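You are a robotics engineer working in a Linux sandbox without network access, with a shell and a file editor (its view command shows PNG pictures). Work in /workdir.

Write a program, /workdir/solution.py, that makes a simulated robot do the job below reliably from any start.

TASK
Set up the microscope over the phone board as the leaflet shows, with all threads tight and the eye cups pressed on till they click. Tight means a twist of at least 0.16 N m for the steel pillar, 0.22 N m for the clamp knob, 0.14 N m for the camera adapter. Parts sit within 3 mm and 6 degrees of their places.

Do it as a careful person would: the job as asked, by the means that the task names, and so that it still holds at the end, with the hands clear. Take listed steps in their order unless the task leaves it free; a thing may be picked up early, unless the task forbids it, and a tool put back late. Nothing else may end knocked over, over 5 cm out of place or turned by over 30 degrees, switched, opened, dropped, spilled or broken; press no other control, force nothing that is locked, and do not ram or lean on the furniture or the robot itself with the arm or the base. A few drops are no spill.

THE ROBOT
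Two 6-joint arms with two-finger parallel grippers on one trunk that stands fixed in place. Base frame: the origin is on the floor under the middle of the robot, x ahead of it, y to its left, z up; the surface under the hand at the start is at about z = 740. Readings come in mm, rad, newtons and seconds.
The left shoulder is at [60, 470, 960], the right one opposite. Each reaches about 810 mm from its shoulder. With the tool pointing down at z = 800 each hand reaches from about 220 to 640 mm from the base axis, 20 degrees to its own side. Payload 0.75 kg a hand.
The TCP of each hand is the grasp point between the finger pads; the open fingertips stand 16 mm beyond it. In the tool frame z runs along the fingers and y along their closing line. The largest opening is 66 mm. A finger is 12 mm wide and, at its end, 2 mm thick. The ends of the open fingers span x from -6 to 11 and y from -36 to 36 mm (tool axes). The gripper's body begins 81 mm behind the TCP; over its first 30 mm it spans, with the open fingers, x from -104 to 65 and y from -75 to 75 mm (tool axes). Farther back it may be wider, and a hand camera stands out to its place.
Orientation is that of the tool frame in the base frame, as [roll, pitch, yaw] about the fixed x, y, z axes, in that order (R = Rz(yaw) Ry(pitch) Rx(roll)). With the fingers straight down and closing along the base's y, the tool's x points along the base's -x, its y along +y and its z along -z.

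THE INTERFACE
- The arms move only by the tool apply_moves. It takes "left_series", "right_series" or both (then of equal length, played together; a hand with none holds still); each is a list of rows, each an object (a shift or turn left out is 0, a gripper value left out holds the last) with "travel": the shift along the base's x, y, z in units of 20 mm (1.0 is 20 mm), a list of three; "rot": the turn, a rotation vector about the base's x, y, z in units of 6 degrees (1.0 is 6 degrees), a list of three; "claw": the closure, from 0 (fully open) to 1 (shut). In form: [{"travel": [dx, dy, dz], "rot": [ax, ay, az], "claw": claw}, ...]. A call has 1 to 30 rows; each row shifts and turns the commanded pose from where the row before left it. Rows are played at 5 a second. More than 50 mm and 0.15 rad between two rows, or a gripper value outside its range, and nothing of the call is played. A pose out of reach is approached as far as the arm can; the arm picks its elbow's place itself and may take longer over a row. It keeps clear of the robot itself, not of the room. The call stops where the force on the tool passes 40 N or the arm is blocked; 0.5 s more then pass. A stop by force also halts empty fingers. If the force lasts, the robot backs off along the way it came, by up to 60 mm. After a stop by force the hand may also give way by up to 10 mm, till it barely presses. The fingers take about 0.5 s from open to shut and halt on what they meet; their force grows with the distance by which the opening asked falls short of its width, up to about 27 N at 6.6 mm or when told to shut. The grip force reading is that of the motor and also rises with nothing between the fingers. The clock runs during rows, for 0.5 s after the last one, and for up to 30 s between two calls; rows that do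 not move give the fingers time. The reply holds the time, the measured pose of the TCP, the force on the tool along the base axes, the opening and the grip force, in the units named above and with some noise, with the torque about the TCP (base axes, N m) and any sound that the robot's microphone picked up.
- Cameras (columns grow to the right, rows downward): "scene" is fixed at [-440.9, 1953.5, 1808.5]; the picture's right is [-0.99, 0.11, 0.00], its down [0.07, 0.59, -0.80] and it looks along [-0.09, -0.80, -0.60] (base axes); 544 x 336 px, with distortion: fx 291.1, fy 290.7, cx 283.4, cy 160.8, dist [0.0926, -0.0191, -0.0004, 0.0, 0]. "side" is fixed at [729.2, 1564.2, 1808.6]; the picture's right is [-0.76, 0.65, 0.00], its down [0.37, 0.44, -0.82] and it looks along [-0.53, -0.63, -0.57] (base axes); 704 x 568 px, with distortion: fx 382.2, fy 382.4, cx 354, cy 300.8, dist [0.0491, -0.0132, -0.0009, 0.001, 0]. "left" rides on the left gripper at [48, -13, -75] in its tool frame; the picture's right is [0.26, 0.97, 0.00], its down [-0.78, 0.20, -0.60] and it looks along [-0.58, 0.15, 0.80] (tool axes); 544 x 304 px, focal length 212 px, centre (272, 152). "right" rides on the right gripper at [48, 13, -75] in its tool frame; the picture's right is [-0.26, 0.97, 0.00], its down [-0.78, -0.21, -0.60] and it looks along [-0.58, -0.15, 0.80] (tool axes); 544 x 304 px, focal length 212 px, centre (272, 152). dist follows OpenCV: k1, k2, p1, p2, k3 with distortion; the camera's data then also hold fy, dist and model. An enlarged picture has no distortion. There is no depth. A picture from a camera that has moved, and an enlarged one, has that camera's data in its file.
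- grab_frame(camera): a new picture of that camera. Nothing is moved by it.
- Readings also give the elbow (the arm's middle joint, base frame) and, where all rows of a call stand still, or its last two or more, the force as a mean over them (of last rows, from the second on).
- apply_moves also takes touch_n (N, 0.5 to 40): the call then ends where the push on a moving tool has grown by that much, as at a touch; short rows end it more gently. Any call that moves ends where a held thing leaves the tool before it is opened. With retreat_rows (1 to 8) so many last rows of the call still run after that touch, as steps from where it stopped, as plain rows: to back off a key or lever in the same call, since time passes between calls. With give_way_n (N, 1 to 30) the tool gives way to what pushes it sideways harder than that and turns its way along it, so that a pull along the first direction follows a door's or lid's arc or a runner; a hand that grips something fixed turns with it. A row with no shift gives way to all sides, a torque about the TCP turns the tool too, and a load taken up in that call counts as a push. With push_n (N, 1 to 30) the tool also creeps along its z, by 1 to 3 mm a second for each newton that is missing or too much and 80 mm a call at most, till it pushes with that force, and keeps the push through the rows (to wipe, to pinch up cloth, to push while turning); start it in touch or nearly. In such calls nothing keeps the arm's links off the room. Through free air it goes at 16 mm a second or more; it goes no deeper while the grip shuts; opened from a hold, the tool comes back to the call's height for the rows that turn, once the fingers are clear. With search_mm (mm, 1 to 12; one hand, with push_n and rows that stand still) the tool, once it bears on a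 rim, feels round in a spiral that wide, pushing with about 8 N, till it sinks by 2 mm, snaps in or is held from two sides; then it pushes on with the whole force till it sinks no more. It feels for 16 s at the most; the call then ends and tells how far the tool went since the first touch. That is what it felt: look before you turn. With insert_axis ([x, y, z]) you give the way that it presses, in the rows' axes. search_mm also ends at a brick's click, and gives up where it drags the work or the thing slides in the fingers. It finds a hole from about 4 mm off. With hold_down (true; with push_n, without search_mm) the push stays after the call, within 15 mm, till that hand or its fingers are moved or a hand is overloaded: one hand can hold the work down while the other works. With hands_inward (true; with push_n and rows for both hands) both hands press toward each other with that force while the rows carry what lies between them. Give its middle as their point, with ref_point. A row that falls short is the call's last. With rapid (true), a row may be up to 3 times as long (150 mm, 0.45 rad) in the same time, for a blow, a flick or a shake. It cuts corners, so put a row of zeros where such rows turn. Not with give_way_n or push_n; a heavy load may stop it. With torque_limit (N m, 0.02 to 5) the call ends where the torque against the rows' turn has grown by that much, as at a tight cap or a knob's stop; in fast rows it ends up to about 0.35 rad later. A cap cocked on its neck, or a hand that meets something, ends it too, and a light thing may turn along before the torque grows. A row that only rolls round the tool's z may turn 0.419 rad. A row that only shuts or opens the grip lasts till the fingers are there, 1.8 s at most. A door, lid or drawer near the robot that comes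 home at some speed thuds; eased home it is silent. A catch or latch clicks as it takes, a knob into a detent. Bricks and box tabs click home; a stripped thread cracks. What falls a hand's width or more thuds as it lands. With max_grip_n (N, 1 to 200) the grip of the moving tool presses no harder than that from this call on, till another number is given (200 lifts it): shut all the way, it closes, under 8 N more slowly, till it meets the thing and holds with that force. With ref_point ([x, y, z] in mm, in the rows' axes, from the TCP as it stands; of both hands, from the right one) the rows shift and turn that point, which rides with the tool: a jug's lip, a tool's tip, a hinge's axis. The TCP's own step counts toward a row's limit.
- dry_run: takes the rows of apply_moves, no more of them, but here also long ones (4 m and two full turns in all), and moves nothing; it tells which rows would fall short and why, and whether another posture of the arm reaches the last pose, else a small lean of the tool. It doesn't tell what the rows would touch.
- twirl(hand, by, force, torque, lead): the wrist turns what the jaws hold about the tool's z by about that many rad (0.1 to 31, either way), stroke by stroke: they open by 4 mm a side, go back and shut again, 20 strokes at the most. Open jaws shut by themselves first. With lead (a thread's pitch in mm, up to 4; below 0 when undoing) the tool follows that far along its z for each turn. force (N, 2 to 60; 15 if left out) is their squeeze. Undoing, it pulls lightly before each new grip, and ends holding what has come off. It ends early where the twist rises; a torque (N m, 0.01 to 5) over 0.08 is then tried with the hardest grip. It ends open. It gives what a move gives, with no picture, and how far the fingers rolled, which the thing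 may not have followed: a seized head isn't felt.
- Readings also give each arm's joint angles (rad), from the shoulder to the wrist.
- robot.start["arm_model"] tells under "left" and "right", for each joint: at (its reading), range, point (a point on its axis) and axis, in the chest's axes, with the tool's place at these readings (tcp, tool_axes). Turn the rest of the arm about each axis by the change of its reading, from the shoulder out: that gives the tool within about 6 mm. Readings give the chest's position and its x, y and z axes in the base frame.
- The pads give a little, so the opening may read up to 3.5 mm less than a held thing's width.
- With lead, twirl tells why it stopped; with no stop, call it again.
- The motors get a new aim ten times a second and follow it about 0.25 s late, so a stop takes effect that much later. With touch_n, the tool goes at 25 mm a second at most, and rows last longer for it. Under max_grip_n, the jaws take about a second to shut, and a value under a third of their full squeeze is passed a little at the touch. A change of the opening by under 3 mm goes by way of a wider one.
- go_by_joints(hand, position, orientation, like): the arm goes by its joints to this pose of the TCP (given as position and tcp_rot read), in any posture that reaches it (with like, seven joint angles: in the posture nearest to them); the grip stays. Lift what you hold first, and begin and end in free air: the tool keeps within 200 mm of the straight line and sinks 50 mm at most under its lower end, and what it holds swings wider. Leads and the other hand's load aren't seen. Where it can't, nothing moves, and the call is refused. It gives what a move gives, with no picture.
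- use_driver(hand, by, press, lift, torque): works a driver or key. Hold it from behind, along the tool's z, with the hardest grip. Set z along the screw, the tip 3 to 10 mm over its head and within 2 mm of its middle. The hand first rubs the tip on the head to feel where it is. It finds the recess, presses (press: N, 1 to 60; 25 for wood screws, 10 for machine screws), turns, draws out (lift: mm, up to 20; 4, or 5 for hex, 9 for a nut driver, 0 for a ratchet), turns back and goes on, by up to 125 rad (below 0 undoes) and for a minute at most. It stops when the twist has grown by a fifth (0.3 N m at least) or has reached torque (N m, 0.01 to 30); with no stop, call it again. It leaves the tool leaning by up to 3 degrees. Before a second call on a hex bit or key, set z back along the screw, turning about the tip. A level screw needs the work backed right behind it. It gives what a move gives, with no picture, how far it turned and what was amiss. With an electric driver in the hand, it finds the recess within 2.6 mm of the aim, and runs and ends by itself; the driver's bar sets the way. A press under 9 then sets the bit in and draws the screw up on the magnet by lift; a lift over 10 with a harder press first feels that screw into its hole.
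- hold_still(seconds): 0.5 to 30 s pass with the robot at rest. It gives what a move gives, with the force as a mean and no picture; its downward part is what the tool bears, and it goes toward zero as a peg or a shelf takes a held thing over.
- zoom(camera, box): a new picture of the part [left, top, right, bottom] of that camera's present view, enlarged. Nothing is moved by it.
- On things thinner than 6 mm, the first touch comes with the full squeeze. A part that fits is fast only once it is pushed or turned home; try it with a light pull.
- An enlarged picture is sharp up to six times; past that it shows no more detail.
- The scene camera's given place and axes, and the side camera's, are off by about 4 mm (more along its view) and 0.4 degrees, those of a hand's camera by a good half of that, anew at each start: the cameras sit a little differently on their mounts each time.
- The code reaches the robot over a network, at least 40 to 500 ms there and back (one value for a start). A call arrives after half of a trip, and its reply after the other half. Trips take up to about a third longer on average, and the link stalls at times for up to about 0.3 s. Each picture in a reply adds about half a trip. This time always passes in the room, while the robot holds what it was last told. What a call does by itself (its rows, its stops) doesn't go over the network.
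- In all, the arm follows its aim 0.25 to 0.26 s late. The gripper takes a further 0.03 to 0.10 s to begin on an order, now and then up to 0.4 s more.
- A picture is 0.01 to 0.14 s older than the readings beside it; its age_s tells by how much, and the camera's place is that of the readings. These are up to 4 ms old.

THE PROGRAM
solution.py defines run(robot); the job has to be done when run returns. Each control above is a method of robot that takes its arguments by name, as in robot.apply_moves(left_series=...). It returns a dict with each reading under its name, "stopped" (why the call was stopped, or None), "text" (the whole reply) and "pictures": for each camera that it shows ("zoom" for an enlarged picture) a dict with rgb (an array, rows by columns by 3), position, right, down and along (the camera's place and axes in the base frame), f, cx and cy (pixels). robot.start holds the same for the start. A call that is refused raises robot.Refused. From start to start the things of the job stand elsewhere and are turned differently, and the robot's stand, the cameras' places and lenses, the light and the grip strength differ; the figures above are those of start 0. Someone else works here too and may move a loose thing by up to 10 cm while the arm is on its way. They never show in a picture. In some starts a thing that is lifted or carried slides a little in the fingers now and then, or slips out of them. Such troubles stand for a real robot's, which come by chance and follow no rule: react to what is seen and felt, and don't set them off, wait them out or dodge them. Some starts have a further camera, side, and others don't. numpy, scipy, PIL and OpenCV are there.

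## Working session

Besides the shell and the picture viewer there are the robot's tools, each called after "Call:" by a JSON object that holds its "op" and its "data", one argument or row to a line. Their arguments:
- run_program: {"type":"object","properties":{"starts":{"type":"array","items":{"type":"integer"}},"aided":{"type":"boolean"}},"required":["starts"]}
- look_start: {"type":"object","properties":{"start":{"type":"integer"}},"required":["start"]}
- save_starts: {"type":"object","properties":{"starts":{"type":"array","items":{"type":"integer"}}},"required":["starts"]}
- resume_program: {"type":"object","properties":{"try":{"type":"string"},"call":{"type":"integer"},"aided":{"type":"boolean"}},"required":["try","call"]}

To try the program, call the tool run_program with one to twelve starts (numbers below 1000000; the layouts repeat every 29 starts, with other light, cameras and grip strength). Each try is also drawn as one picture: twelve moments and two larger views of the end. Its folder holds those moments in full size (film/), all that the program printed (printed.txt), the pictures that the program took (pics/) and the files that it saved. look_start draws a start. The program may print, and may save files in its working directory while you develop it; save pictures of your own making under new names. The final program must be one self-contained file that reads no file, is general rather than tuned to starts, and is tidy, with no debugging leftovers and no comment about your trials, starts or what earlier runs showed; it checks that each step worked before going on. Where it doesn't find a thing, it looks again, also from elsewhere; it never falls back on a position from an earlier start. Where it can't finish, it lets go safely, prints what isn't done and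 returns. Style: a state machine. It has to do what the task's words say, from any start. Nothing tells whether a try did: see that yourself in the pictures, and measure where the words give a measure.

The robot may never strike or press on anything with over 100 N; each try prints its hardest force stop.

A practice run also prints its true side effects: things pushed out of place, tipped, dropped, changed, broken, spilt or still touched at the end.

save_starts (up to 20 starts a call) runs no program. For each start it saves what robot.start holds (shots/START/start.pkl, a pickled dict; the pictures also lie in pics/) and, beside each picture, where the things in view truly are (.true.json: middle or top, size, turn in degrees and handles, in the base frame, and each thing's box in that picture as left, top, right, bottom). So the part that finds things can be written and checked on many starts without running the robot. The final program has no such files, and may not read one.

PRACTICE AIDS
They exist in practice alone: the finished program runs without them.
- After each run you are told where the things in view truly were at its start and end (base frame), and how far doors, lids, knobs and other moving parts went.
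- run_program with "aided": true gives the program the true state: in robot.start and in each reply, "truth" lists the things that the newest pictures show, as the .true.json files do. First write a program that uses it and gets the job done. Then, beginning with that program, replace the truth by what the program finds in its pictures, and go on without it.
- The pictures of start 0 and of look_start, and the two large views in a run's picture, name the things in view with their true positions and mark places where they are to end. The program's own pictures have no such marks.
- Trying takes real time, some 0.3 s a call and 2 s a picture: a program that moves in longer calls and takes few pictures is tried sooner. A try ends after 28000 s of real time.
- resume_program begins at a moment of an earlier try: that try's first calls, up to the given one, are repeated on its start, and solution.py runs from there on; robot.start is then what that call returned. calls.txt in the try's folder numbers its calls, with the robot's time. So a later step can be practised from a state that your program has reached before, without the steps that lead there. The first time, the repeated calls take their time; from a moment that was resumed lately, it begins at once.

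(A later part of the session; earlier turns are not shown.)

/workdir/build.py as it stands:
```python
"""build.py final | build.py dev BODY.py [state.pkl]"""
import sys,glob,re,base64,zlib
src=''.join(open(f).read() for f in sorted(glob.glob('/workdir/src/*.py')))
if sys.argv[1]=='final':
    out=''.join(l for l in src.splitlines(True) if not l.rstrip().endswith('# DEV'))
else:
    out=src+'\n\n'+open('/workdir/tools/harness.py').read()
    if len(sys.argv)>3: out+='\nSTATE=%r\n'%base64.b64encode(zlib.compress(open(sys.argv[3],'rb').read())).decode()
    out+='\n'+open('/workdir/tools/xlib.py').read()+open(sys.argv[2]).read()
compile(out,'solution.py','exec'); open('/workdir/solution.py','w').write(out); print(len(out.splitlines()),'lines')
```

View /tmp/m.png

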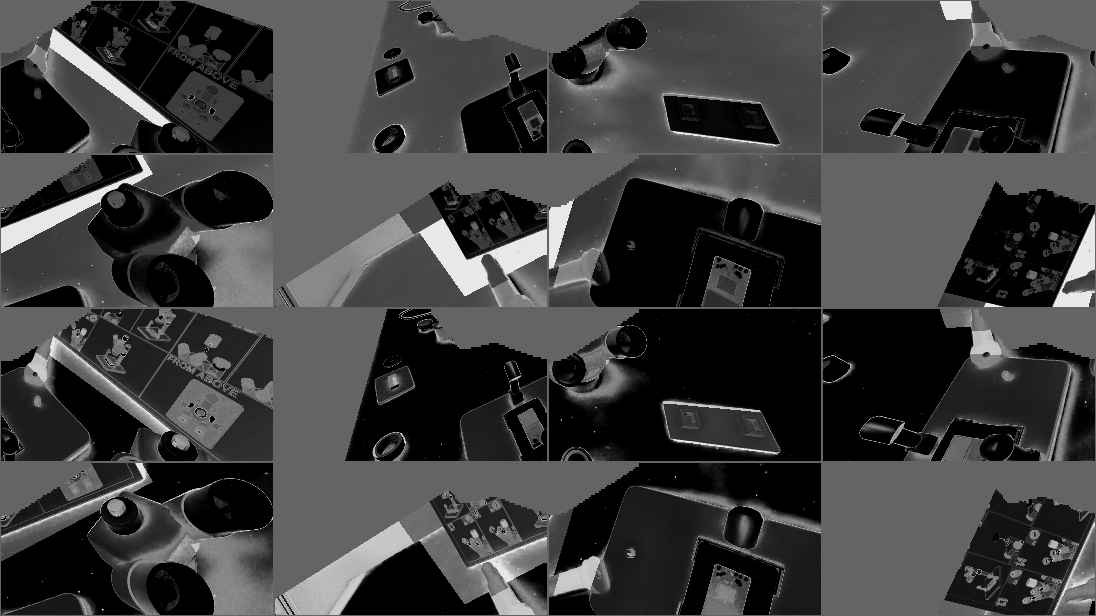

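```bash
cd /workdir; ls; wc -l src/*; grep -n "def odds" -A60 src/*.py | head -150
```

```text
build.py
leaflet_a.png
leaflet_b.png
pics
runs
shots
solution.py
src
start0
tools
   117 src/10_geometry.py
   255 src/20_shape.py
   162 src/25_parts.py
   393 src/30_vision.py
   286 src/40_arm.py
   153 src/50_scene.py
    82 src/55_calibration.py
   299 src/60_survey.py
   288 src/70_plan.py
   550 src/80_skills.py
   455 src/90_job.py
  3040 total
src/30_vision.py:86:    def odds(self):
src/30_vision.py-87-        """For each material and, last, for the table or whatever else is expected there: the log odds
src/30_vision.py-88-        at each half-size pixel against the background."""
src/30_vision.py-89-        tones, tint = self.tones[self.clear], self.tint
src/30_vision.py-90-        for reach in (0.12, 0.08, 0.06):
src/30_vision.py-91-            table = tones[np.linalg.norm(tones[:, 1:] - tint, axis=1) < reach]
src/30_vision.py-92-            table = table if len(table) > 300 else tones * (1, 0, 0) + np.r_[-LOOKS[WHITE][0][1], self.tint]
src/30_vision.py-93-            tint = np.median(table[:, 1:], axis=0)
src/30_vision.py-94-        tones = self.tones - np.r_[np.percentile(table[:, 0], 60), tint].astype(np.float32)
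src/30_vision.py-95-        materials = np.array([density(tones, look) for look in [LOOKS[k] for k in range(len(LOOKS))] + [TABLE_LOOK]])
src/30_vision.py-96-        if self.expected is not None:
src/30_vision.py-97-            materials[-1] = np.max([plane * cv2.dilate(np.uint8(self.expected == k), np.ones((5, 5)))
src/30_vision.py-98-                                    for k, plane in enumerate(materials)], axis=0)
src/30_vision.py-99-        background = 0.7 * materials[-1] + 0.3 * materials[:-1].mean(0) + 0.05
src/30_vision.py-100-        odds = np.minimum(np.log(0.12 + 0.88 * (materials + 0.02) / background), 2.2) * self.clear
src/30_vision.py-101-        return np.pad(odds, ((0, 0), (1, 1), (1, 1))).astype(np.float32)
src/30_vision.py-102-
src/30_vision.py-103-    def likeness(self, shape, poses, odds=None):
src/30_vision.py-104-        """For each pose, the evidence from the colours that the shape is there (per pixel of
src/30_vision.py-105-        a plain picture)."""
src/30_vision.py-106-        odds = self.odds if odds is None else odds
src/30_vision.py-107-        T = (inv(self.T) @ poses).astype(np.float32)
src/30_vision.py-108-        patches = shape.patches.astype(np.float32)
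src/30_vision.py-109-        x = T[:, :3, :3] @ patches[:, :3].T + T[:, :3, 3:]
src/30_vision.py-110-        depth = np.maximum(x[:, 2], 20)
src/30_vision.py-111-        area = np.maximum(-(T[:, :3, :3] @ patches[:, 3:6].T * x).sum(1), 0) * patches[:, 7] / depth ** 3
src/30_vision.py-112-        u, v = (np.clip((self.f * x[:, k] / depth + self.centre[k] + 0.5) / 2 + 1, 0, odds.shape[2 - k] - 1).astype(int)
src/30_vision.py-113-                for k in (0, 1))
src/30_vision.py-114-        shown = (x[:, 2] > 20) & (self.depth is None or depth < self.depth[v, u] + 4)
src/30_vision.py-115-        return (odds[patches[:, 6].astype(int), v, u] * area * shown).sum(1) * 200 ** 2
src/30_vision.py-116-
src/30_vision.py-117-    @staticmethod
src/30_vision.py-118-    def slopes(image):
src/30_vision.py-119-        return (cv2.Sobel(image, cv2.CV_32F, 1, 0, scale=0.125), cv2.Sobel(image, cv2.CV_32F, 0, 1, scale=0.125))
src/30_vision.py-120-
src/30_vision.py-121-    def project(self, points):
src/30_vision.py-122-        """Pixels of points given in the camera's axes."""
src/30_vision.py-123-        return self.f * points[..., :2] / np.maximum(points[..., 2:], 1.0) + self.centre
src/30_vision.py-124-
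src/30_vision.py-125-    def pixels(self, points):
src/30_vision.py-126-        """Pixels of points given in the base frame."""
src/30_vision.py-127-        return self.project(apply(inv(self.T), points))
src/30_vision.py-128-
src/30_vision.py-129-    def rays(self, step):
src/30_vision.py-130-        """Lines of sight (base axes) through the middles of cells of so many pixels."""
src/30_vision.py-131-        v, u = np.mgrid[:self.height // step, :self.width // step]
src/30_vision.py-132-        flat = ((np.stack([u, v], -1) + 0.5) * step - 0.5 - self.centre) / self.f
src/30_vision.py-133-        return unit(np.concatenate([flat, np.ones(u.shape + (1,))], -1)) @ self.T[:3, :3].T
src/30_vision.py-134-
src/30_vision.py-135-    def inside(self, pixels, border=2):
src/30_vision.py-136-        return ((pixels > border) & (pixels + border < (self.width - 1, self.height - 1))).all(-1)
src/30_vision.py-137-
src/30_vision.py-138-    def sample(self, image, pixels):
src/30_vision.py-139-        flat = pixels.reshape(len(pixels), -1, 2).astype(np.float32)
src/30_vision.py-140-        out = cv2.remap(image, flat[..., 0], flat[..., 1], cv2.INTER_LINEAR, borderMode=cv2.BORDER_REPLICATE)
src/30_vision.py-141-        return out.reshape(pixels.shape[:-1] + (-1,))
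src/30_vision.py-142-
src/30_vision.py-143-    def field(self, scale):
src/30_vision.py-144-        """For each edge direction, how near each pixel of the shrunk picture is to such an edge."""
src/30_vision.py-145-        if scale not in self._fields:
src/30_vision.py-146-            tone = np.log(self.rgb.astype(np.float32) + 22) * 60
```

```bash
cd /workdir; cat tools/t_b.py; cat tools/body_f.py; cat tools/new.sh
```

```text
from hunt import *
job=at('044_18',1437); th=job.step.thing; job.planner.daring=0; T=th.T
c=job.planner.costs(th,S.Place(th.T)); print(c.min(2).round(1))
job.state='plan'; steps(job); notes()
P=pictures('/workdir/runs/044_start18/survey1276.pkl')
h=S.Hunt(P,[x for x in job.scene.things if x is not th],job.edges)
print('true',h.score(th.name,T[None]),h.confirm(th.name,T,True)[1], h.openness(70)[int((621-150)/6),int((-25+760)/6)])
for rests in [S.resting(th.name,[t],S.FULL) for t in S.toppled(th.name)]:
    for _,C,_ in h.candidates(th.name,rests,S.within(170,np.array([540,-107.])),3):
        F=h.polish(th.name,C,True)
        print(S.apply(C,th.shape.middle),C[:3,2],h.score(th.name,C[None]),'|',S.apply(F,th.shape.middle),F[:3,2],h.score(th.name,F[None]))
print(S.apply(T,th.shape.middle),T[:3,2])
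im=[np.clip(o[S.MIRROR]*60+100,0,255).astype(np.uint8)[::-1,::-1,None].repeat(3,2) for o in h.odds]+[np.clip(o[S.METAL]*60+100,0,255).astype(np.uint8)[::-1,::-1,None].repeat(3,2) for o in h.odds]
mont(im,4)
STOP_AT = %STOP%
def main(robot):
    """drops each part once, at a random point of its carry"""
    job=restore() if 'STATE' in globals() else Job(robot)
    for a in job.rig.arms:
        if a.name+'_position' in robot.start and 'STATE' in globals(): a.read(robot.start)
    rng=np.random.default_rng(int(abs(robot.start['right_position'][0])*10)); dropped=set(); travel=Arm.travel
    def drop(arm,corners,opening=None):
        k=job.steps.index(job.step) if job.step else None
        if job.state=='hover' and arm.held and job.leg.target.seat is job.step.seat and k not in dropped and k in DROPS and not job.step.done:
            P=[]
            for a,b in zip([arm.goal]+corners,corners): P+=arm.timed((a,b),190)
            if len(P)>10:
                dropped.add(k); n=int(len(P)*rng.uniform(0.35,1.0))
                arm.follow(P[:n-2]); claw=arm.claw
                try: arm.follow(P[n-2:n+1],arm.held.hold.width+14)
                except Blocked: pass
                arm.fingers(0); note('DROPPED',job.step.name,(arm.tool()@arm.held.T)[:3,3]); raise Blocked('test drop')
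        travel(arm,corners,opening)
    Arm.travel=drop
    while job.state:
        checkpoint(job, job.state)
        note("STATE", job.state, job.step and job.step.name)
        if STOP_AT(job): break
        if job.state=='give_up' and not job.leg.arm.held:
            # skip a part that nothing else rides on
            k=job.steps.index(job.step); note('GAVE UP',job.step.name)
            if k in (1,2,3,7,11,14,15) :
                job.step.done=True; job.mishaps=0; job.planner.daring=0; job.shaken=False; job.state='plan'; continue
        job.advance()
DROPS=range(16)
#!/bin/bash
# new.sh 'lambda job: ...' [body]
python3 - "${1:-lambda j: False}" "${2:-/workdir/tools/body_r.py}" <<'PY'
import sys
open('/tmp/body.py','w').write(open(sys.argv[2]).read().replace('%STOP%',sys.argv[1]))
PY
cd /workdir; python3 build.py dev /tmp/body.py
```

```bash
cd /workdir; sed -n 1,117p src/30_vision.py; cat src/25_parts.py
```

```text
# --------------------------------------------------------------------------
# Pictures, and fitting shapes to their edges
# --------------------------------------------------------------------------

BINS = 8

# How the materials look beside the table top, on a log scale:
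# (share, brightness, redness, blueness, and the spread of each).
TABLE_LOOK = [(0.85, 0, 0, 0, 0.15, 0.04, 0.035), (0.15, -0.45, 0.02, 0, 0.3, 0.05, 0.04)]
LOOKS = {
    BLACK: [(0.6, -0.8, 0.25, 0.1, 0.4, 0.07, 0.06), (0.4, -1.1, 0.1, 0.03, 0.3, 0.09, 0.06)],
    WHITE: [(0.65, 0.48, 0.27, 0.07, 0.17, 0.06, 0.06), (0.35, -0.1, 0.2, 0.06, 0.35, 0.08, 0.06)],
    METAL: [(0.4, -0.42, 0.04, 0.02, 0.22, 0.07, 0.05), (0.6, 0.05, 0.24, 0.1, 0.45, 0.08, 0.06)],
    RED: [(1.0, -0.7, 1.15, -0.03, 0.35, 0.3, 0.15)],
    YELLOW: [(1.0, 0.2, 0.27, -0.5, 0.35, 0.15, 0.22)],
    CYAN: [(1.0, 0.0, -0.52, 0.3, 0.25, 0.2, 0.09)],
    BLUE: [(1.0, -0.55, -0.3, 0.6, 0.35, 0.2, 0.2)],
    GREEN: [(0.7, -0.35, 0.1, -0.02, 0.25, 0.08, 0.07), (0.3, -0.2, 0.22, 0.02, 0.45, 0.1, 0.1)],
    GREY: [(1.0, -0.1, 0.25, 0.1, 0.3, 0.06, 0.05)],
    MIRROR: [(0.35, -0.05, 0, 0, 0.15, 0.04, 0.035), (0.4, -0.35, 0.04, 0.02, 0.22, 0.06, 0.05),
             (0.25, 0.05, 0.2, 0.08, 0.45, 0.08, 0.06)],
}


def density(tones, look):
    return sum(row[0] / np.prod(row[4:]) * np.exp(-0.5 * (((tones - row[1:4]) / row[4:]) ** 2).sum(-1))
               for row in np.array(look, np.float32))


class Picture:
    """One picture with its lens. `T` is the camera's pose (x right, y down, z along), and
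    `blockers` are the bodies that ride with the camera, given in its axes. `tint` is the
    table's redness and blueness in this camera."""

    def __init__(self, data, T, blockers=(), tint=None):
        self.rgb, self.T, self.blockers, self.tint = data["rgb"], T, list(blockers), tint
        self.f, self.centre = float(data["f"]), np.array([data["cx"], data["cy"]], float) - 0.5
        self.height, self.width = self.rgb.shape[:2]
        self._fields, self.depth, self.expected = {}, None, None

    def relief(self):
        """The picture's slopes along x and y, and the factor that gives them in units of its noise."""
        image = self.rgb.astype(np.float32)
        grey = image.mean(2, keepdims=True)
        gx, gy = self.slopes(cv2.GaussianBlur(grey + 1.5 * cv2.GaussianBlur(image - grey, (0, 0), 0.7), (0, 0), 0.9))
        boost = 60 / (cv2.GaussianBlur(grey, (0, 0), 1.5) + 22)
        noise = max(0.35, float(np.percentile(np.sqrt((gx[::3, ::3] ** 2).mean(2)) * boost[::3, ::3], 45)))
        return gx, gy, boost / noise, noise

    def tones(self):
        """Brightness, redness and blueness on a log scale, at half size."""
        v = np.log(cv2.resize(self.rgb.astype(np.float32), None, fx=0.5, fy=0.5, interpolation=cv2.INTER_AREA) + 8)
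        return np.stack([v.mean(-1), v[..., 0] - v[..., 1], v[..., 2] - v[..., 1]], -1)

    def clear(self):
        """Which half-size pixels the fingers leave free."""
        rays = self.rays(4)
        free = self.in_sight(self.T[:3, 3] + 500 * rays.reshape(-1, 3), [], None).reshape(rays.shape[:2])
        return cv2.resize(cv2.erode(free.astype(np.uint8), np.ones((3, 3))), self.tones.shape[1::-1]) > 0

    def table_tint(self):
        """The commonest redness and blueness among the pixels that look down at the table."""
        tints = self.tones[self.clear & (self.rays(2)[..., 2] < -0.7)][::7, 1:]
        some = tints[::max(1, len(tints) // 200)]
        near = np.linalg.norm(some[:, None] - tints, axis=2) < 0.06
        colourful = np.minimum(np.linalg.norm(some, axis=1), 0.2) ** 2
        return np.median(tints[near[np.argmax(near.sum(1) * colourful)]], axis=0)

    def expect(self, bodies):
        """Notes for each half-size pixel the depth and the material of the known bodies there."""
        rays, eye = self.rays(2), self.T[:3, 3]
        nearest, expected = np.ones(rays.shape[:2]), np.full(rays.shape[:2], len(LOOKS))
        for body in bodies:
            back = inv(body.T)
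            entries = body.shape.entries(apply(back, eye), apply(back, eye + 1500 * rays.reshape(-1, 3)))
            for solid, shares in zip(body.shape.solids, entries.reshape((-1,) + nearest.shape)):
                expected[shares < nearest], nearest = solid.colour, np.minimum(shares, nearest)
        self.depth, self.expected = np.pad(1500 * nearest * (rays @ self.T[:3, 2]), 1).astype(np.float32), expected

    def odds(self):
        """For each material and, last, for the table or whatever else is expected there: the log odds
        at each half-size pixel against the background."""
        tones, tint = self.tones[self.clear], self.tint
        for reach in (0.12, 0.08, 0.06):
            table = tones[np.linalg.norm(tones[:, 1:] - tint, axis=1) < reach]
            table = table if len(table) > 300 else tones * (1, 0, 0) + np.r_[-LOOKS[WHITE][0][1], self.tint]
            tint = np.median(table[:, 1:], axis=0)
        tones = self.tones - np.r_[np.percentile(table[:, 0], 60), tint].astype(np.float32)
        materials = np.array([density(tones, look) for look in [LOOKS[k] for k in range(len(LOOKS))] + [TABLE_LOOK]])
        if self.expected is not None:
            materials[-1] = np.max([plane * cv2.dilate(np.uint8(self.expected == k), np.ones((5, 5)))
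                                    for k, plane in enumerate(materials)], axis=0)
        background = 0.7 * materials[-1] + 0.3 * materials[:-1].mean(0) + 0.05
        odds = np.minimum(np.log(0.12 + 0.88 * (materials + 0.02) / background), 2.2) * self.clear
        return np.pad(odds, ((0, 0), (1, 1), (1, 1))).astype(np.float32)

    def likeness(self, shape, poses, odds=None):
        """For each pose, the evidence from the colours that the shape is there (per pixel of
        a plain picture)."""
        odds = self.odds if odds is None else odds
        T = (inv(self.T) @ poses).astype(np.float32)
        patches = shape.patches.astype(np.float32)
        x = T[:, :3, :3] @ patches[:, :3].T + T[:, :3, 3:]
        depth = np.maximum(x[:, 2], 20)
        area = np.maximum(-(T[:, :3, :3] @ patches[:, 3:6].T * x).sum(1), 0) * patches[:, 7] / depth ** 3
        u, v = (np.clip((self.f * x[:, k] / depth + self.centre[k] + 0.5) / 2 + 1, 0, odds.shape[2 - k] - 1).astype(int)
                for k in (0, 1))
        shown = (x[:, 2] > 20) & (self.depth is None or depth < self.depth[v, u] + 4)
        return (odds[patches[:, 6].astype(int), v, u] * area * shown).sum(1) * 200 ** 2

    @staticmethod


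# --------------------------------------------------------------------------
# The kit. Each part's frame is at the foot of its axis, turned as the
# leaflet shows it built in, with the operator toward -x.
# --------------------------------------------------------------------------

PLATE, STAGE_X, STUD_X, SOCKET_Y, SOCKET_FLOOR = 18.0, -15.0, 75.0, 66.0, 18.7
RING_X, PORT_X = -90.0, 12.4
TUBES = [shift(-42.6, y, 119.4) @ turn_y(-35 * DEG) for y in (31.2, -31.2)]
LAMP_HEAD = shift(0, 0, 69.3) @ turn_y(125 * DEG)


def add_rims(shape, frame, x, y, width, height, length, colour, weight):
    for side in (frame, frame @ turn_z(np.pi)):
        shape.box((-x - width, y, 0), (x + width, y + width, height), colour, side, weight=weight, foot=1)
        for edge in (-x - width, x):
            shape.box((edge, y - length, 0), (edge + width, y, height), colour, side, weight=weight, foot=1,
                      hidden=(1,))
    return shape


def add_socket(shape, frame, outer, inner, height, colour):
    shape.box((-outer, -outer, 0), (outer, outer, height), colour, frame, foot=1)
    shape.solids.pop()
    for side in range(4):
        T = frame @ turn_z(side * np.pi / 2)
        shape.hull(list(itertools.product((inner, outer), (-outer, outer), (0, height))), colour, T)


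def base_shape():
    s = Shape(2.0).box((-107.5, -85, 0), (107.5, 85, PLATE), WHITE, corner=14, fillet=2, foot=0.2)
    add_rims(s, shift(STAGE_X, 0, PLATE), 28.7, 44.8, 3.0, 3.0, 22.6, BLACK, 0.6)
    for y in (SOCKET_Y, -SOCKET_Y):
        add_socket(s, shift(STAGE_X, y, PLATE), 9.1, 5.2, 16.0, BLACK)
    return s.lathe([(5, PLATE, PLATE + 11.7, METAL, 0, 1), (3.9, PLATE + 11.7, PLATE + 14.2, METAL)], shift(STUD_X, 0, 0), weight=0.5)


def mat_rims(shape, weight):
    return add_rims(shape, shift(0, 0, 8), 13.6, 29.6, 2.0, 1.2, 13, CYAN, weight)


def mat_shape():
    return mat_rims(Shape().box((-28, -44, 0), (28, 44, 8), CYAN, corner=3.8, fillet=0.6, foot=0.6), 0.15)


def board_shape():
    s = Shape(1.2).box((-13, -29, 0), (13, 29, 3.2), GREEN, corner=1.5, foot=0.8)
    s.box((-11, 3.1, 3.2), (11, 25.3, 4.6), METAL, foot=1)
    return s.box((-6, -14, 3.2), (6, -2, 4.2), BLACK, weight=0.6)


def lamp_shape():
    s = Shape(1.0).box((-5, -5, 0), (5, 5, 19.3), METAL, fillet=0.2, foot=1)
    s.lathe([(6.9, 19.3, 67, BLACK)], foot=1).lathe([(10, -8.7, 17.4, BLACK, 4.5, 0.5)], LAMP_HEAD, foot=1)
    return s.mark(LAMP_HEAD, 8.5, 17.4, WHITE)


def arm_shape():
    s = Shape().lathe([(18, 0, 40, WHITE)], bore=10.2).lathe([(33.1, 0, 18, WHITE)], shift(RING_X, 0, 0), bore=25.1)
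    s.box((-56, -16, 0), (-13, 16, 38), WHITE, fillet=2, weight=0.6)
    s.box((-64, -12, 0), (-55, 12, 17.9), WHITE, weight=0)
    for side in (1, -1):
        s.lathe([(15, 20, 34.7, BLACK, 1, 1)], shift(-37, 0, 20) @ turn_x(side * np.pi / 2), foot=1)
    return s


def head_shape():
    s = Shape().lathe([(24.8, 0, 44, BLACK, 2, 0), (29, 44, 52, WHITE)])
    s.hull([(x, side * y, z) for side in (1, -1) for x, y, z in (
        (26.5, 24, 55), (26.5, 24, 92.4), (-10, 24, 92.4), (-10, 24, 55), (-19.6, 14, 55), (-19.6, 14, 92.4))],
        WHITE, fillet=3.6, weight=0.3)
    s.lathe([(12.9, 96, 110, BLACK), (5, 110, 115.7, METAL), (3.9, 115.7, 118.2, METAL)], shift(PORT_X, 0, 0))
    for tube in TUBES:
        s.lathe([(16, -59.5, -23.8, WHITE, 2, 0), (14.45, -23.8, 0, BLACK)], tube, bore=11.8, floor=-23)
    return s


def holder_shape():
    s = Shape(2.0).box((-20, -50, 0), (20, 50, 4), GREY, fillet=0.5)
    for y in (30, -30):
        add_socket(s, shift(0, y, 4), 9, 5.4, 14, GREY)
    return s


def leaflet_shape():
    return Shape(6.0).box((0, -210, 0), (4, 210, 297), WHITE, turn_y(27.5 * DEG), foot=1)


SHAPES = {name: shape.done() for name, shape in {
    "base": base_shape(),
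    "stage mat": mat_shape(),
    "mat rims": mat_rims(Shape(), 1.0),
    "phone board": board_shape(),
    "spot lamp": lamp_shape(),
    "steel pillar": Shape().lathe([(20, 0, 8, METAL), (14, 8, 95.3, METAL), (9.95, 95.3, 159.3, METAL, 0, 1.3),
                                   (3.9, 159.3, 170.3, METAL), (3.1, 170.3, 173, METAL)]),
    "red collar": Shape(1.2).lathe([(18, 0, 25, RED)], bore=10.3),
    "focus arm": arm_shape(),
    "brass washer": Shape(1.2).lathe([(16, 0, 5, YELLOW)], bore=4.7),
    "clamp knob": Shape(1.2).lathe([(9.8, 0, 10.2, BLACK), (19.8, 10.2, 22, BLACK, 1.3, 1.3)]),
    "microscope head": head_shape(),
    "camera adapter": Shape(1.2).lathe([(15, 0, 34, METAL)], bore=11.8, floor=14).mark(turn_x(np.pi), 5, 0),
    "blue camera": Shape(1.2).lathe([(11.6, 0, 19, METAL, 2.5), (19, 19, 54, BLUE, 2, 2)]).mark(EYE, 14, 54, BLACK),
    "eyepiece": Shape(1.2).lathe([(11.6, 0, 21.5, METAL, 2.7), (15, 21.5, 35.7, BLACK, 1), (15, 35.7, 37.9, WHITE),
                                  (15, 37.9, 44, BLACK, 0, 0.5), (12.9, 44, 50, BLACK, 0, 1)]).mark(EYE, 9, 50, BLUE),
    "eye cup": Shape(1.2).lathe([(16.55, 0, 9, BLACK), (18, 9, 16, BLACK)], bore=13.25),
    "board rest": Shape(2.0).box((-30, -40, 0), (30, 40, 5.2), WHITE, corner=6, fillet=0.7).box(
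        (-7, -20, 5.2), (7, 20, 12), BLACK, weight=0.5),
    "lamp holder": holder_shape(),
    "leaflet": leaflet_shape(),
}.items()}
PLAY = {"stage mat": spread(0.5, 0.2, 0.2, 0.8), "phone board": spread(0.8, 0.3, 0.3, 1.5),
        "spot lamp": spread(0.3, 0.3, 1, 1.5), "focus arm": spread(0.25, 0.3, 0.35, 1.5),
        "brass washer": spread(0.9, 0.3, 0.4, 0.01), "microscope head": spread(0.3, 0.4, 0.4, 2)}
SWIVELS = ("focus arm", "microscope head")
WEIGHTS = {"steel pillar": 7.5, "focus arm": 2.0, "microscope head": 4.0, "blue camera": 0.8}


# --------------------------------------------------------------------------
# The gripper, in the tool frame
# --------------------------------------------------------------------------

OPEN, TIP = 66.0, 16.0
FINGER_SECTIONS = [(TIP, -1.3, 8.6, 0, 1.3), (-16, -12.3, 14.9, 2.8, 15.9), (-42, -21, 21, 5.1, 24),
                   (-48, -21, 29, 6, 23), (-58, -21, 29.5, 7, 23), (-81, -21, 22, 8, 21)]


def finger_shape(side):
    """The +y or -y finger when shut, from its cross-sections (z, x from, x to, y from, y to).
    Only the three edges of its end that a camera sees against the table are kept."""
    s = Shape(1.0)
    for sections, weight in ((FINGER_SECTIONS[:2], 1), (FINGER_SECTIONS[1:3], 0), (FINGER_SECTIONS[2:], 0)):
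        s.hull([(x, side * y, z) for z, *spans in sections for x in spans[:2] for y in spans[2:]], BLACK, weight=weight)
    edges = s.done().edges
    x, y, z = ((edges[:, 6:9] + edges[:, 9:12]) * (1, side, 1)).T
    s.edges = edges[(edges[:, 2] > -15.5) & (((y < -0.5) & ((z > 0.7) | (x < -0.5))) | ((y > 0.5) & (x > 0.5)))]
    return s


FINGERS = {side: finger_shape(side) for side in (1, -1)}


def finger_bodies(tool, opening):
    return [Body(shape, tool @ shift(0, side * opening / 2, 0), margin=1.0) for side, shape in FINGERS.items()]


def finger_balls():
    """Balls (x, y, z, radius) that fill the +y finger when shut."""
    balls, sections = [], np.array(FINGER_SECTIONS[::-1])
    for z in (14.8, 11.5, 7, 1, -6, -14, -24, -36, -50, -68):
        low, high, inner, outer = (np.interp(z, sections[:, 0], column) for column in sections.T[1:])
        radius = (outer - inner) / 2 + 0.2
        count = max(2, int((high - low) / (2 * radius + 2) + 0.8))
        balls += [(x, inner + radius, z, radius) for x in np.linspace(low + 0.8 * radius, high - 0.8 * radius, count)]
    return np.array(balls)


FINGER_BALLS = finger_balls()
PALM_BALLS = np.array([(x, y, -96, 21) for x in (-10, 12) for y in np.linspace(-60, 60, 7)]
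                      + [(0, 0, -125, 33), (0, 0, -160, 37), (-45, 0, -135, 25), (-80, 0, -122, 33)], float)
FOREARM_BALLS = np.array([(0, 0, z, 45) for z in np.linspace(0, 300, 7)])
```

```bash
cd /workdir; cat src/60_survey.py
```

```text
# --------------------------------------------------------------------------
# Finding things on the table
# --------------------------------------------------------------------------

def resting(name, lies, turns):
    """The ways a thing may stand, with its middle over the origin."""
    poses = [turn_z(a * DEG) @ T for T in lies for a in turns]
    return np.array([shift(*-apply(T, SHAPES[name].middle)[:2], 0) @ T for T in poses])


@functools.lru_cache(None)
def toppled(name):
    """The likeliest ways in which a part that has fallen over comes to rest."""
    shape, wobbles = SHAPES[name], 0.1 * unit(np.random.default_rng(0).normal(size=(30, 3)))
    middle = shape.patches[:, :3].mean(0)
    hull = ConvexHull(np.vstack([shape.skin[:, :3], shape.edges[:, :3]]) - middle)
    lies, scale = [], (0, 0, 1.5) if name in ROUND else 1
    for *down, depth in hull.equations[np.argsort(-hull.equations[:, 3])]:
        steady = (unit(down + wobbles) @ hull.points[hull.vertices].T).max(1).min() > -depth - 0.1
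        if steady and all(norm((T[2, :3] + down) * scale) > 0.45 for T in [EYE] + lies):
            R = Rotation.align_vectors([-UP], [down])[0].as_matrix()
            lies.append(pose(R, (-depth - R[2] @ middle) * UP))
    inverted = [T for T in lies if T[2, 2] < -0.95 and name not in REVERSIBLE]
    return [T for T in lies if T[2, 2] > -0.95][:7 * (shape.high[2] > 10)] + inverted[:1]


HALF, FULL = range(0, 180, 12), range(0, 360, 12)
QUARTERS = [turn_z(k * np.pi / 2) for k in range(4)]
LYING = [shift(0, 0, 5.2) @ turn_x(side * 87 * DEG) for side in (1, -1)]
RESTS = {name: resting(name, *ways) for name, ways in {
    **{name: ([EYE], [0]) for name in SHAPES},
    "stage mat": ([EYE], HALF), "board rest": ([EYE], HALF), "lamp holder": ([EYE], HALF),
    "phone board": ([shift(0, 0, 12)], FULL), "spot lamp": (LYING, FULL),
    "focus arm": ([EYE], FULL), "microscope head": ([EYE], FULL), "leaflet": ([EYE], range(-21, 22, 3)),
}.items()}
LOPSIDED, REVERSIBLE = ("phone board", "spot lamp", "focus arm", "microscope head"), ("red collar", "brass washer")
ROUND = [name for name, poses in RESTS.items() if len(poses) == 1 and name != "base"]


def table_grid(step, low=(150, -760), high=(880, 520)):
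    x, y = np.meshgrid(np.arange(low[0], high[0], step), np.arange(low[1], high[1], step), indexing="ij")
    return np.stack([x, y, np.full(x.shape, TABLE)], -1)


def ground(cells, things):
    """The cells of the table, raised onto the low, flat things that stand on them."""
    levels, heights = cells[..., None, :] + np.arange(1, 30, 2)[:, None] * UP, 0
    for thing in things:
        if thing.name in ("base", "stage mat", "board rest", "lamp holder"):
            near = np.linalg.norm(cells - thing.middle, axis=-1) < thing.shape.size + 30
            rises = np.zeros(near.shape)
            rises[near] = 2 * (thing.shape.distance(apply(inv(thing.T), levels[near])) < 0).sum(-1)
            heights = heights + rises
    return cells + np.multiply.outer(heights, UP)


def within(reach, point):
    """A test for cells that lie near a point."""
    return lambda cells: np.linalg.norm(cells[..., :2] - point[:2], axis=-1) < reach


def nearer_than(x):
    return lambda cells: cells[..., 0] < x


def lying(T):
    return abs(T[2, 2]) < 0.95


def looseness(thing, across, spin, free=False):
    """An unknown for a thing that rests on the table, turning about its middle; a `free` one may lean."""
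    lean = 5.0 if free or (lying(thing.T) and thing.name != "leaflet") else 0.6
    spin = 0.01 if thing.name in ROUND and not lying(thing.T) else spin
    return Unknown(pose(p=thing.middle), spread(across, 0.7 + lean / 2, lean, spin), [thing])


class Search:
    """Explains the colours in some pictures by things that stand on the table."""

    STEP, VIEWS = 6, 2

    def __init__(self, pictures, known, low=None, cells=None):
        self.pictures, self.known, self.refuted = pictures, [], []
        self.cells = table_grid(self.STEP) if cells is None else cells
        views, bare = self.votes([picture.odds for picture in pictures])
        self.seen, self.bare = views > 0, bare > 0
        self.low = self.table_edges() if low is None else low
        self.busy = cv2.dilate((bare < 0.55 * views).astype(np.uint8), np.ones((5, 5))) > 0
        self.odds = []
        for picture in pictures:
            rays, eye = picture.rays(2), picture.T[:3, 3]
            ground = eye + rays * ((TABLE - eye[2]) / np.minimum(rays[..., 2:], -1e-3))
            self.odds.append(picture.odds * np.pad((ground[..., :2] > self.low).all(-1) & (ground[..., 0] < 1100), 1))
        for thing in known:
            self.explain(thing)

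    def votes(self, odds):
        """For each cell, how many pictures show it, and how many show it as bare table."""
        views, bare = np.zeros((2,) + self.cells.shape[:2])
        for picture, planes in zip(self.pictures, odds):
            local = apply(inv(picture.T), self.cells)
            pixels = picture.project(local)
            table = picture.sample(planes[-1], pixels / 2 + 0.75)[..., 0]
            seen = picture.inside(pixels) & (local[..., 2] > 20) & (table != 0)
            if picture.depth is not None:
                seen &= local[..., 2] < picture.sample(picture.depth, pixels / 2 + 0.75)[..., 0] + 12
            views, bare = views + seen, bare + seen * (table > 0)
        return views, bare

    def table_edges(self):
        """The x and the y from which on the cells are mostly bare."""
        lines = self.cells[:, 0, 0], self.cells[0, :, 1]
        shares = [self.bare.sum(k) / (self.seen.sum(k) + 3) for k in (1, 0)]
        firsts = [np.argmax(np.convolve(share > 0.5, np.ones(5), "valid") > 4.5) for share in shares]
        return np.array([line[first] for line, first in zip(lines, firsts)])

    def strange(self):
        """The cells that are neither bare nor explained."""
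        views, bare = self.votes(self.odds)
        return cv2.morphologyEx(((views > 0) & (bare == 0)).astype(np.uint8), cv2.MORPH_OPEN, np.ones((3, 3)))

    def blocks(self):
        """The wall beside the table, and low blocks over whatever else lies on it."""
        found = [block((-200, self.low[1] - 200, 0), (1200, self.low[1] + 3, 1600))]
        for x, y, wide, high, area in cv2.connectedComponentsWithStats(self.strange())[2][1:]:
            if area * self.STEP ** 2 > 2500 and area > 0.4 * wide * high:
                found.append(block(self.cells[y, x], self.cells[y + high - 1, x + wide - 1] + 45 * UP))
        return found

    def explain(self, thing):
        """Takes the thing's pixels out of the evidence for others."""
        self.known.append(thing)
        self.bare |= self.seen & (thing.shape.distance(apply(inv(thing.T), self.cells + 6 * UP)) < 8)
        for picture, odds in zip(self.pictures, self.odds):
            eye = apply(inv(thing.T), picture.T[:3, 3])
            rays = picture.rays(2) @ thing.T[:3, :3]
            covered = thing.shape.hides(eye, eye + 1500 * rays.reshape(-1, 3), 1.5).reshape(rays.shape[:2])
            odds[:, 1:-1, 1:-1] *= ~covered

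    def score(self, name, poses):
        total, middles = np.zeros(len(poses)), poses[:, :3, :3] @ SHAPES[name].middle + poses[:, :3, 3]
        for picture, odds in zip(self.pictures, self.odds):
            local = apply(inv(picture.T), middles)
            border = -picture.f * SHAPES[name].size / np.maximum(local[:, 2:], 20)
            near = np.flatnonzero((local[:, 2] > 20) & picture.inside(picture.project(local), border))
            for part in np.array_split(near, len(near) // 2000 + 1):
                total[part] += picture.likeness(SHAPES[name], poses[part], odds)
        return total

    def openness(self, radius):
        """For each cell, the share of bare table in a ring round it."""
        steps = np.arange(-15, 16) * self.STEP
        ring = (abs(np.hypot(steps, steps[:, None]) - radius - 10) < 8).astype(np.float32)
        bare, seen = (cv2.filter2D(cells.astype(np.float32), -1, ring) for cells in (self.bare, self.seen))
        return np.clip(bare / (seen + 1), 0, 1)

    def candidates(self, name, rests, where, count):
        """The best places for one kind of thing."""
        usable = np.zeros(self.busy.shape, bool)
        every = int(SHAPES[name].size / 90 + 1.4)
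        usable[::every, ::every] = True
        for place in [place for kind, place in self.refuted if kind == name]:
            usable &= np.linalg.norm(self.cells[..., :2] - place, axis=-1) > 20
        usable &= self.cells[..., 0] > 600 if name == "leaflet" else self.seen if name in ROUND else self.busy
        usable &= where(self.cells) & (self.cells[..., :2] > self.low + 5).all(-1)
        alone = self.openness(min(SHAPES[name].size, 70))[usable] ** (3 * (name != "leaflet"))
        places, alone = self.cells[usable][alone > 0.02], alone[alone > 0.02]
        poses = np.repeat(rests[None], len(places), 0)
        poses[..., :3, 3] += places[:, None]
        scores = self.score(name, poses.reshape(-1, 4, 4)).reshape(poses.shape[:2]) * alone[:, None]
        found = []
        for _ in range(count):
            if not scores.size or scores.max() <= 0:
                break
            place = places[scores.max(1).argmax()]
            near = np.linalg.norm(places - place, axis=1) < max(25, 0.6 * SHAPES[name].size)
            for _ in range(1 + (name in LOPSIDED or lying(rests[0]))):
                i, j = np.unravel_index((scores * near[:, None]).argmax(), scores.shape)
                found.append((name, self.polish(name, poses[i, j]), place[:2]))
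                scores[np.ix_(near, rests[:, :3, 1:3].reshape(-1, 6) @ poses[i, j, :3, 1:3].ravel() > 1.5)] = 0
            scores[near] = 0
        return found

    def polish(self, name, T, free=False):
        """A pose nearby that suits the colours better; a `free` one may rise and lean too."""
        rng, middle = np.random.default_rng(0), pose(p=apply(T, SHAPES[name].middle))
        jolt = np.array([3.5, 3.5, 3.5 * free, 0.17 * free, 0.17 * free, 0.08 * (name not in ROUND or lying(T))])
        for size in (1.0, 0.8, 0.5, 0.3) if free else (1.0, 0.4):
            steps = rng.normal(size=(150 if free else 60, 6)) * size * jolt
            poses = np.concatenate([[T], middle @ nudges(steps) @ inv(middle) @ T])
            T = poses[self.score(name, poses).argmax()]
        return T

    def confirm(self, name, T, free=False):
        """Fits the edges; returns the thing and the share of its edges that are there."""
        thing = Thing(name, T)
        evidence = np.array([p.likeness(thing.shape, T[None], odds)[0] for p, odds in zip(self.pictures, self.odds)])
        pictures = [self.pictures[k] for k in np.argsort(-evidence)[:self.VIEWS]
                    if evidence[k] >= min(0.1 * evidence.max(), evidence.max())]
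        unknowns = [looseness(thing, max(3.0, thing.shape.size / 25), 5.0, free)]
        unknowns += [Unknown(p.T, spread(0.7, 0.7, 0.15, 0.15), [p]) for p in pictures[1:]]
        fit = Fit(pictures, [thing], unknowns, self.known)
        fit.run(2)
        note("confirm", name, thing.T[:3, 3], fit.share(thing), fit=fit)  # DEV
        for unknown in unknowns[1:]:
            unknown.place(unknown.start)
        return thing, fit.share(thing)

    def find(self, names, least):
        """Those of the named things of whose edges the pictures show the `least` share; big ones first."""
        missing, found = list(names), []
        for size in (150, 60, 0, 0, 0, 0, 0):
            kinds = [name for name in dict.fromkeys(missing) if SHAPES[name].size > size]
            options = [option for name in kinds
                       for option in self.candidates(name, RESTS[name], nearer_than(800), 2 + missing.count(name))]
            checked = {}
            while options:
                weights = [self.score(name, T[None])[0] * checked.get(id(T), (None, 0.9))[1] ** 2
                           for name, T, _ in options]
                name, T, place = options[int(np.argmax(weights))]
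                if max(weights) < 40:
                    break
                if id(T) not in checked:
                    checked[id(T)] = self.confirm(name, T)
                    if checked[id(T)][1] > least:
                        continue
                thing, share = checked[id(T)]
                if share > least and not any(self.overlap(thing, other) for other in self.known):
                    note("found", name, thing.T[:3, 3], max(weights), share)  # DEV
                    for each in [thing] + [Thing("board rest", thing.T @ shift(0, 0, -12))] * (name == "phone board"):
                        found.append(each)
                        self.explain(each)
                    missing.remove(name)
                options = [o for o in options if o[0] in missing and o[1] is not T]
                self.refuted.append((name, place))
        return found

    @staticmethod
    def overlap(thing, other):
        inner = apply(inv(other.T) @ thing.T, thing.shape.patches[:, :3] - thing.shape.patches[:, 3:6])
        return (other.shape.distance(inner) < 0).mean() > 0.15


class Hunt(Search):
    """Looks for one part, which may have fallen on any side, and onto or against the known things."""

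    VIEWS = 3

    def __init__(self, pictures, known, low):
        for picture in pictures:
            if picture.depth is None:
                picture.expect(known)
        super().__init__(pictures, known, low, cv2.blur(ground(table_grid(self.STEP), known), (3, 3)))

    def explain(self, thing):
        self.known.append(thing)

    def suspects(self, name, where, count, tries, hints=()):
        """The likeliest pose of the part at each of about so many places, after so many tries there,
        as a thing with the share of its edges that show; the best first. The hinted poses are tried first."""
        shape, lies = SHAPES[name], [EYE] * (name == "phone board") + toppled(name)
        groups = [RESTS[name]] + [resting(name, [T], FULL if lying(T) or name not in ROUND else [0]) for T in lies]
        poses = [T for rests in groups for _, T, _ in self.candidates(name, rests, where, count)]
        options = [(T, False) for T in poses] + [(self.polish(name, T, True), True) for T in poses]
        options.sort(key=lambda option: -self.score(name, option[0][None])[0] * (1 - 0.1 * option[1]))
        options = [(T, False) for T in hints] + options
        flips = [pose(p=shape.middle) @ turn(np.pi) @ pose(p=-shape.middle) for turn in (turn_x, turn_y, turn_z)]
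        flips, found = flips[:3 if name in LOPSIDED else name not in REVERSIBLE], []
        flips = flips[:2] + QUARTERS[1:] if name == "spot lamp" else flips
        while options and len(found) <= count:
            middles = np.array([apply(T, shape.middle) for T, _ in options])
            here = np.linalg.norm(middles - middles[0], axis=1) < 15 + 0.6 * shape.size
            fits = [self.weigh(name, *option) for option in list(itertools.compress(options, here))[:tries]]
            _, best, _, free = max(fits, key=lambda fit: fit[0])
            fits += [self.weigh(name, best.T @ flip, free) for flip in flips]
            found.append(max(fits, key=lambda fit: fit[0]))
            options = list(itertools.compress(options, ~here))
        return [fit[1:3] for fit in sorted(found, key=lambda fit: -fit[0]) if fit[0] > 0]

    def weigh(self, name, T, free):
        """Fits the edges; the result starts with its merit, which is nil for a pose that cannot be."""
        thing, share = self.confirm(name, T, free)
        possible = thing.bottom() > TABLE - 6 and not any(self.overlap(thing, other) for other in self.known)
        colour = max(self.score(name, thing.T[None])[0], 0)
        if name == "stage mat" and self.shows_rims(thing) != (thing.T[2, 2] > 0):
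            colour /= 4
        note("suspect", free, thing.middle, thing.T[2, :3], colour, share, thing.bottom(), possible)  # DEV
        return possible * colour ** 0.5 * (share - 0.04 * free) ** 2, thing, share, free

    def shows_rims(self, mat):
        """Whether the mat's upper face has the low rims, which are all that tells it from the other face."""
        T = mat.T if mat.T[2, 2] > 0 else mat.T @ shift(0, 0, 8) @ turn_x(np.pi)
        rims = Thing("mat rims", T)
        fit = Fit(self.pictures, [rims], [Unknown(T, spread(0.8, 0.5, 0.5, 0.8), [rims])], self.known)
        fit.run(1)
        note("rims", fit.share(rims))  # DEV
        return fit.share(rims) > 0.14
```

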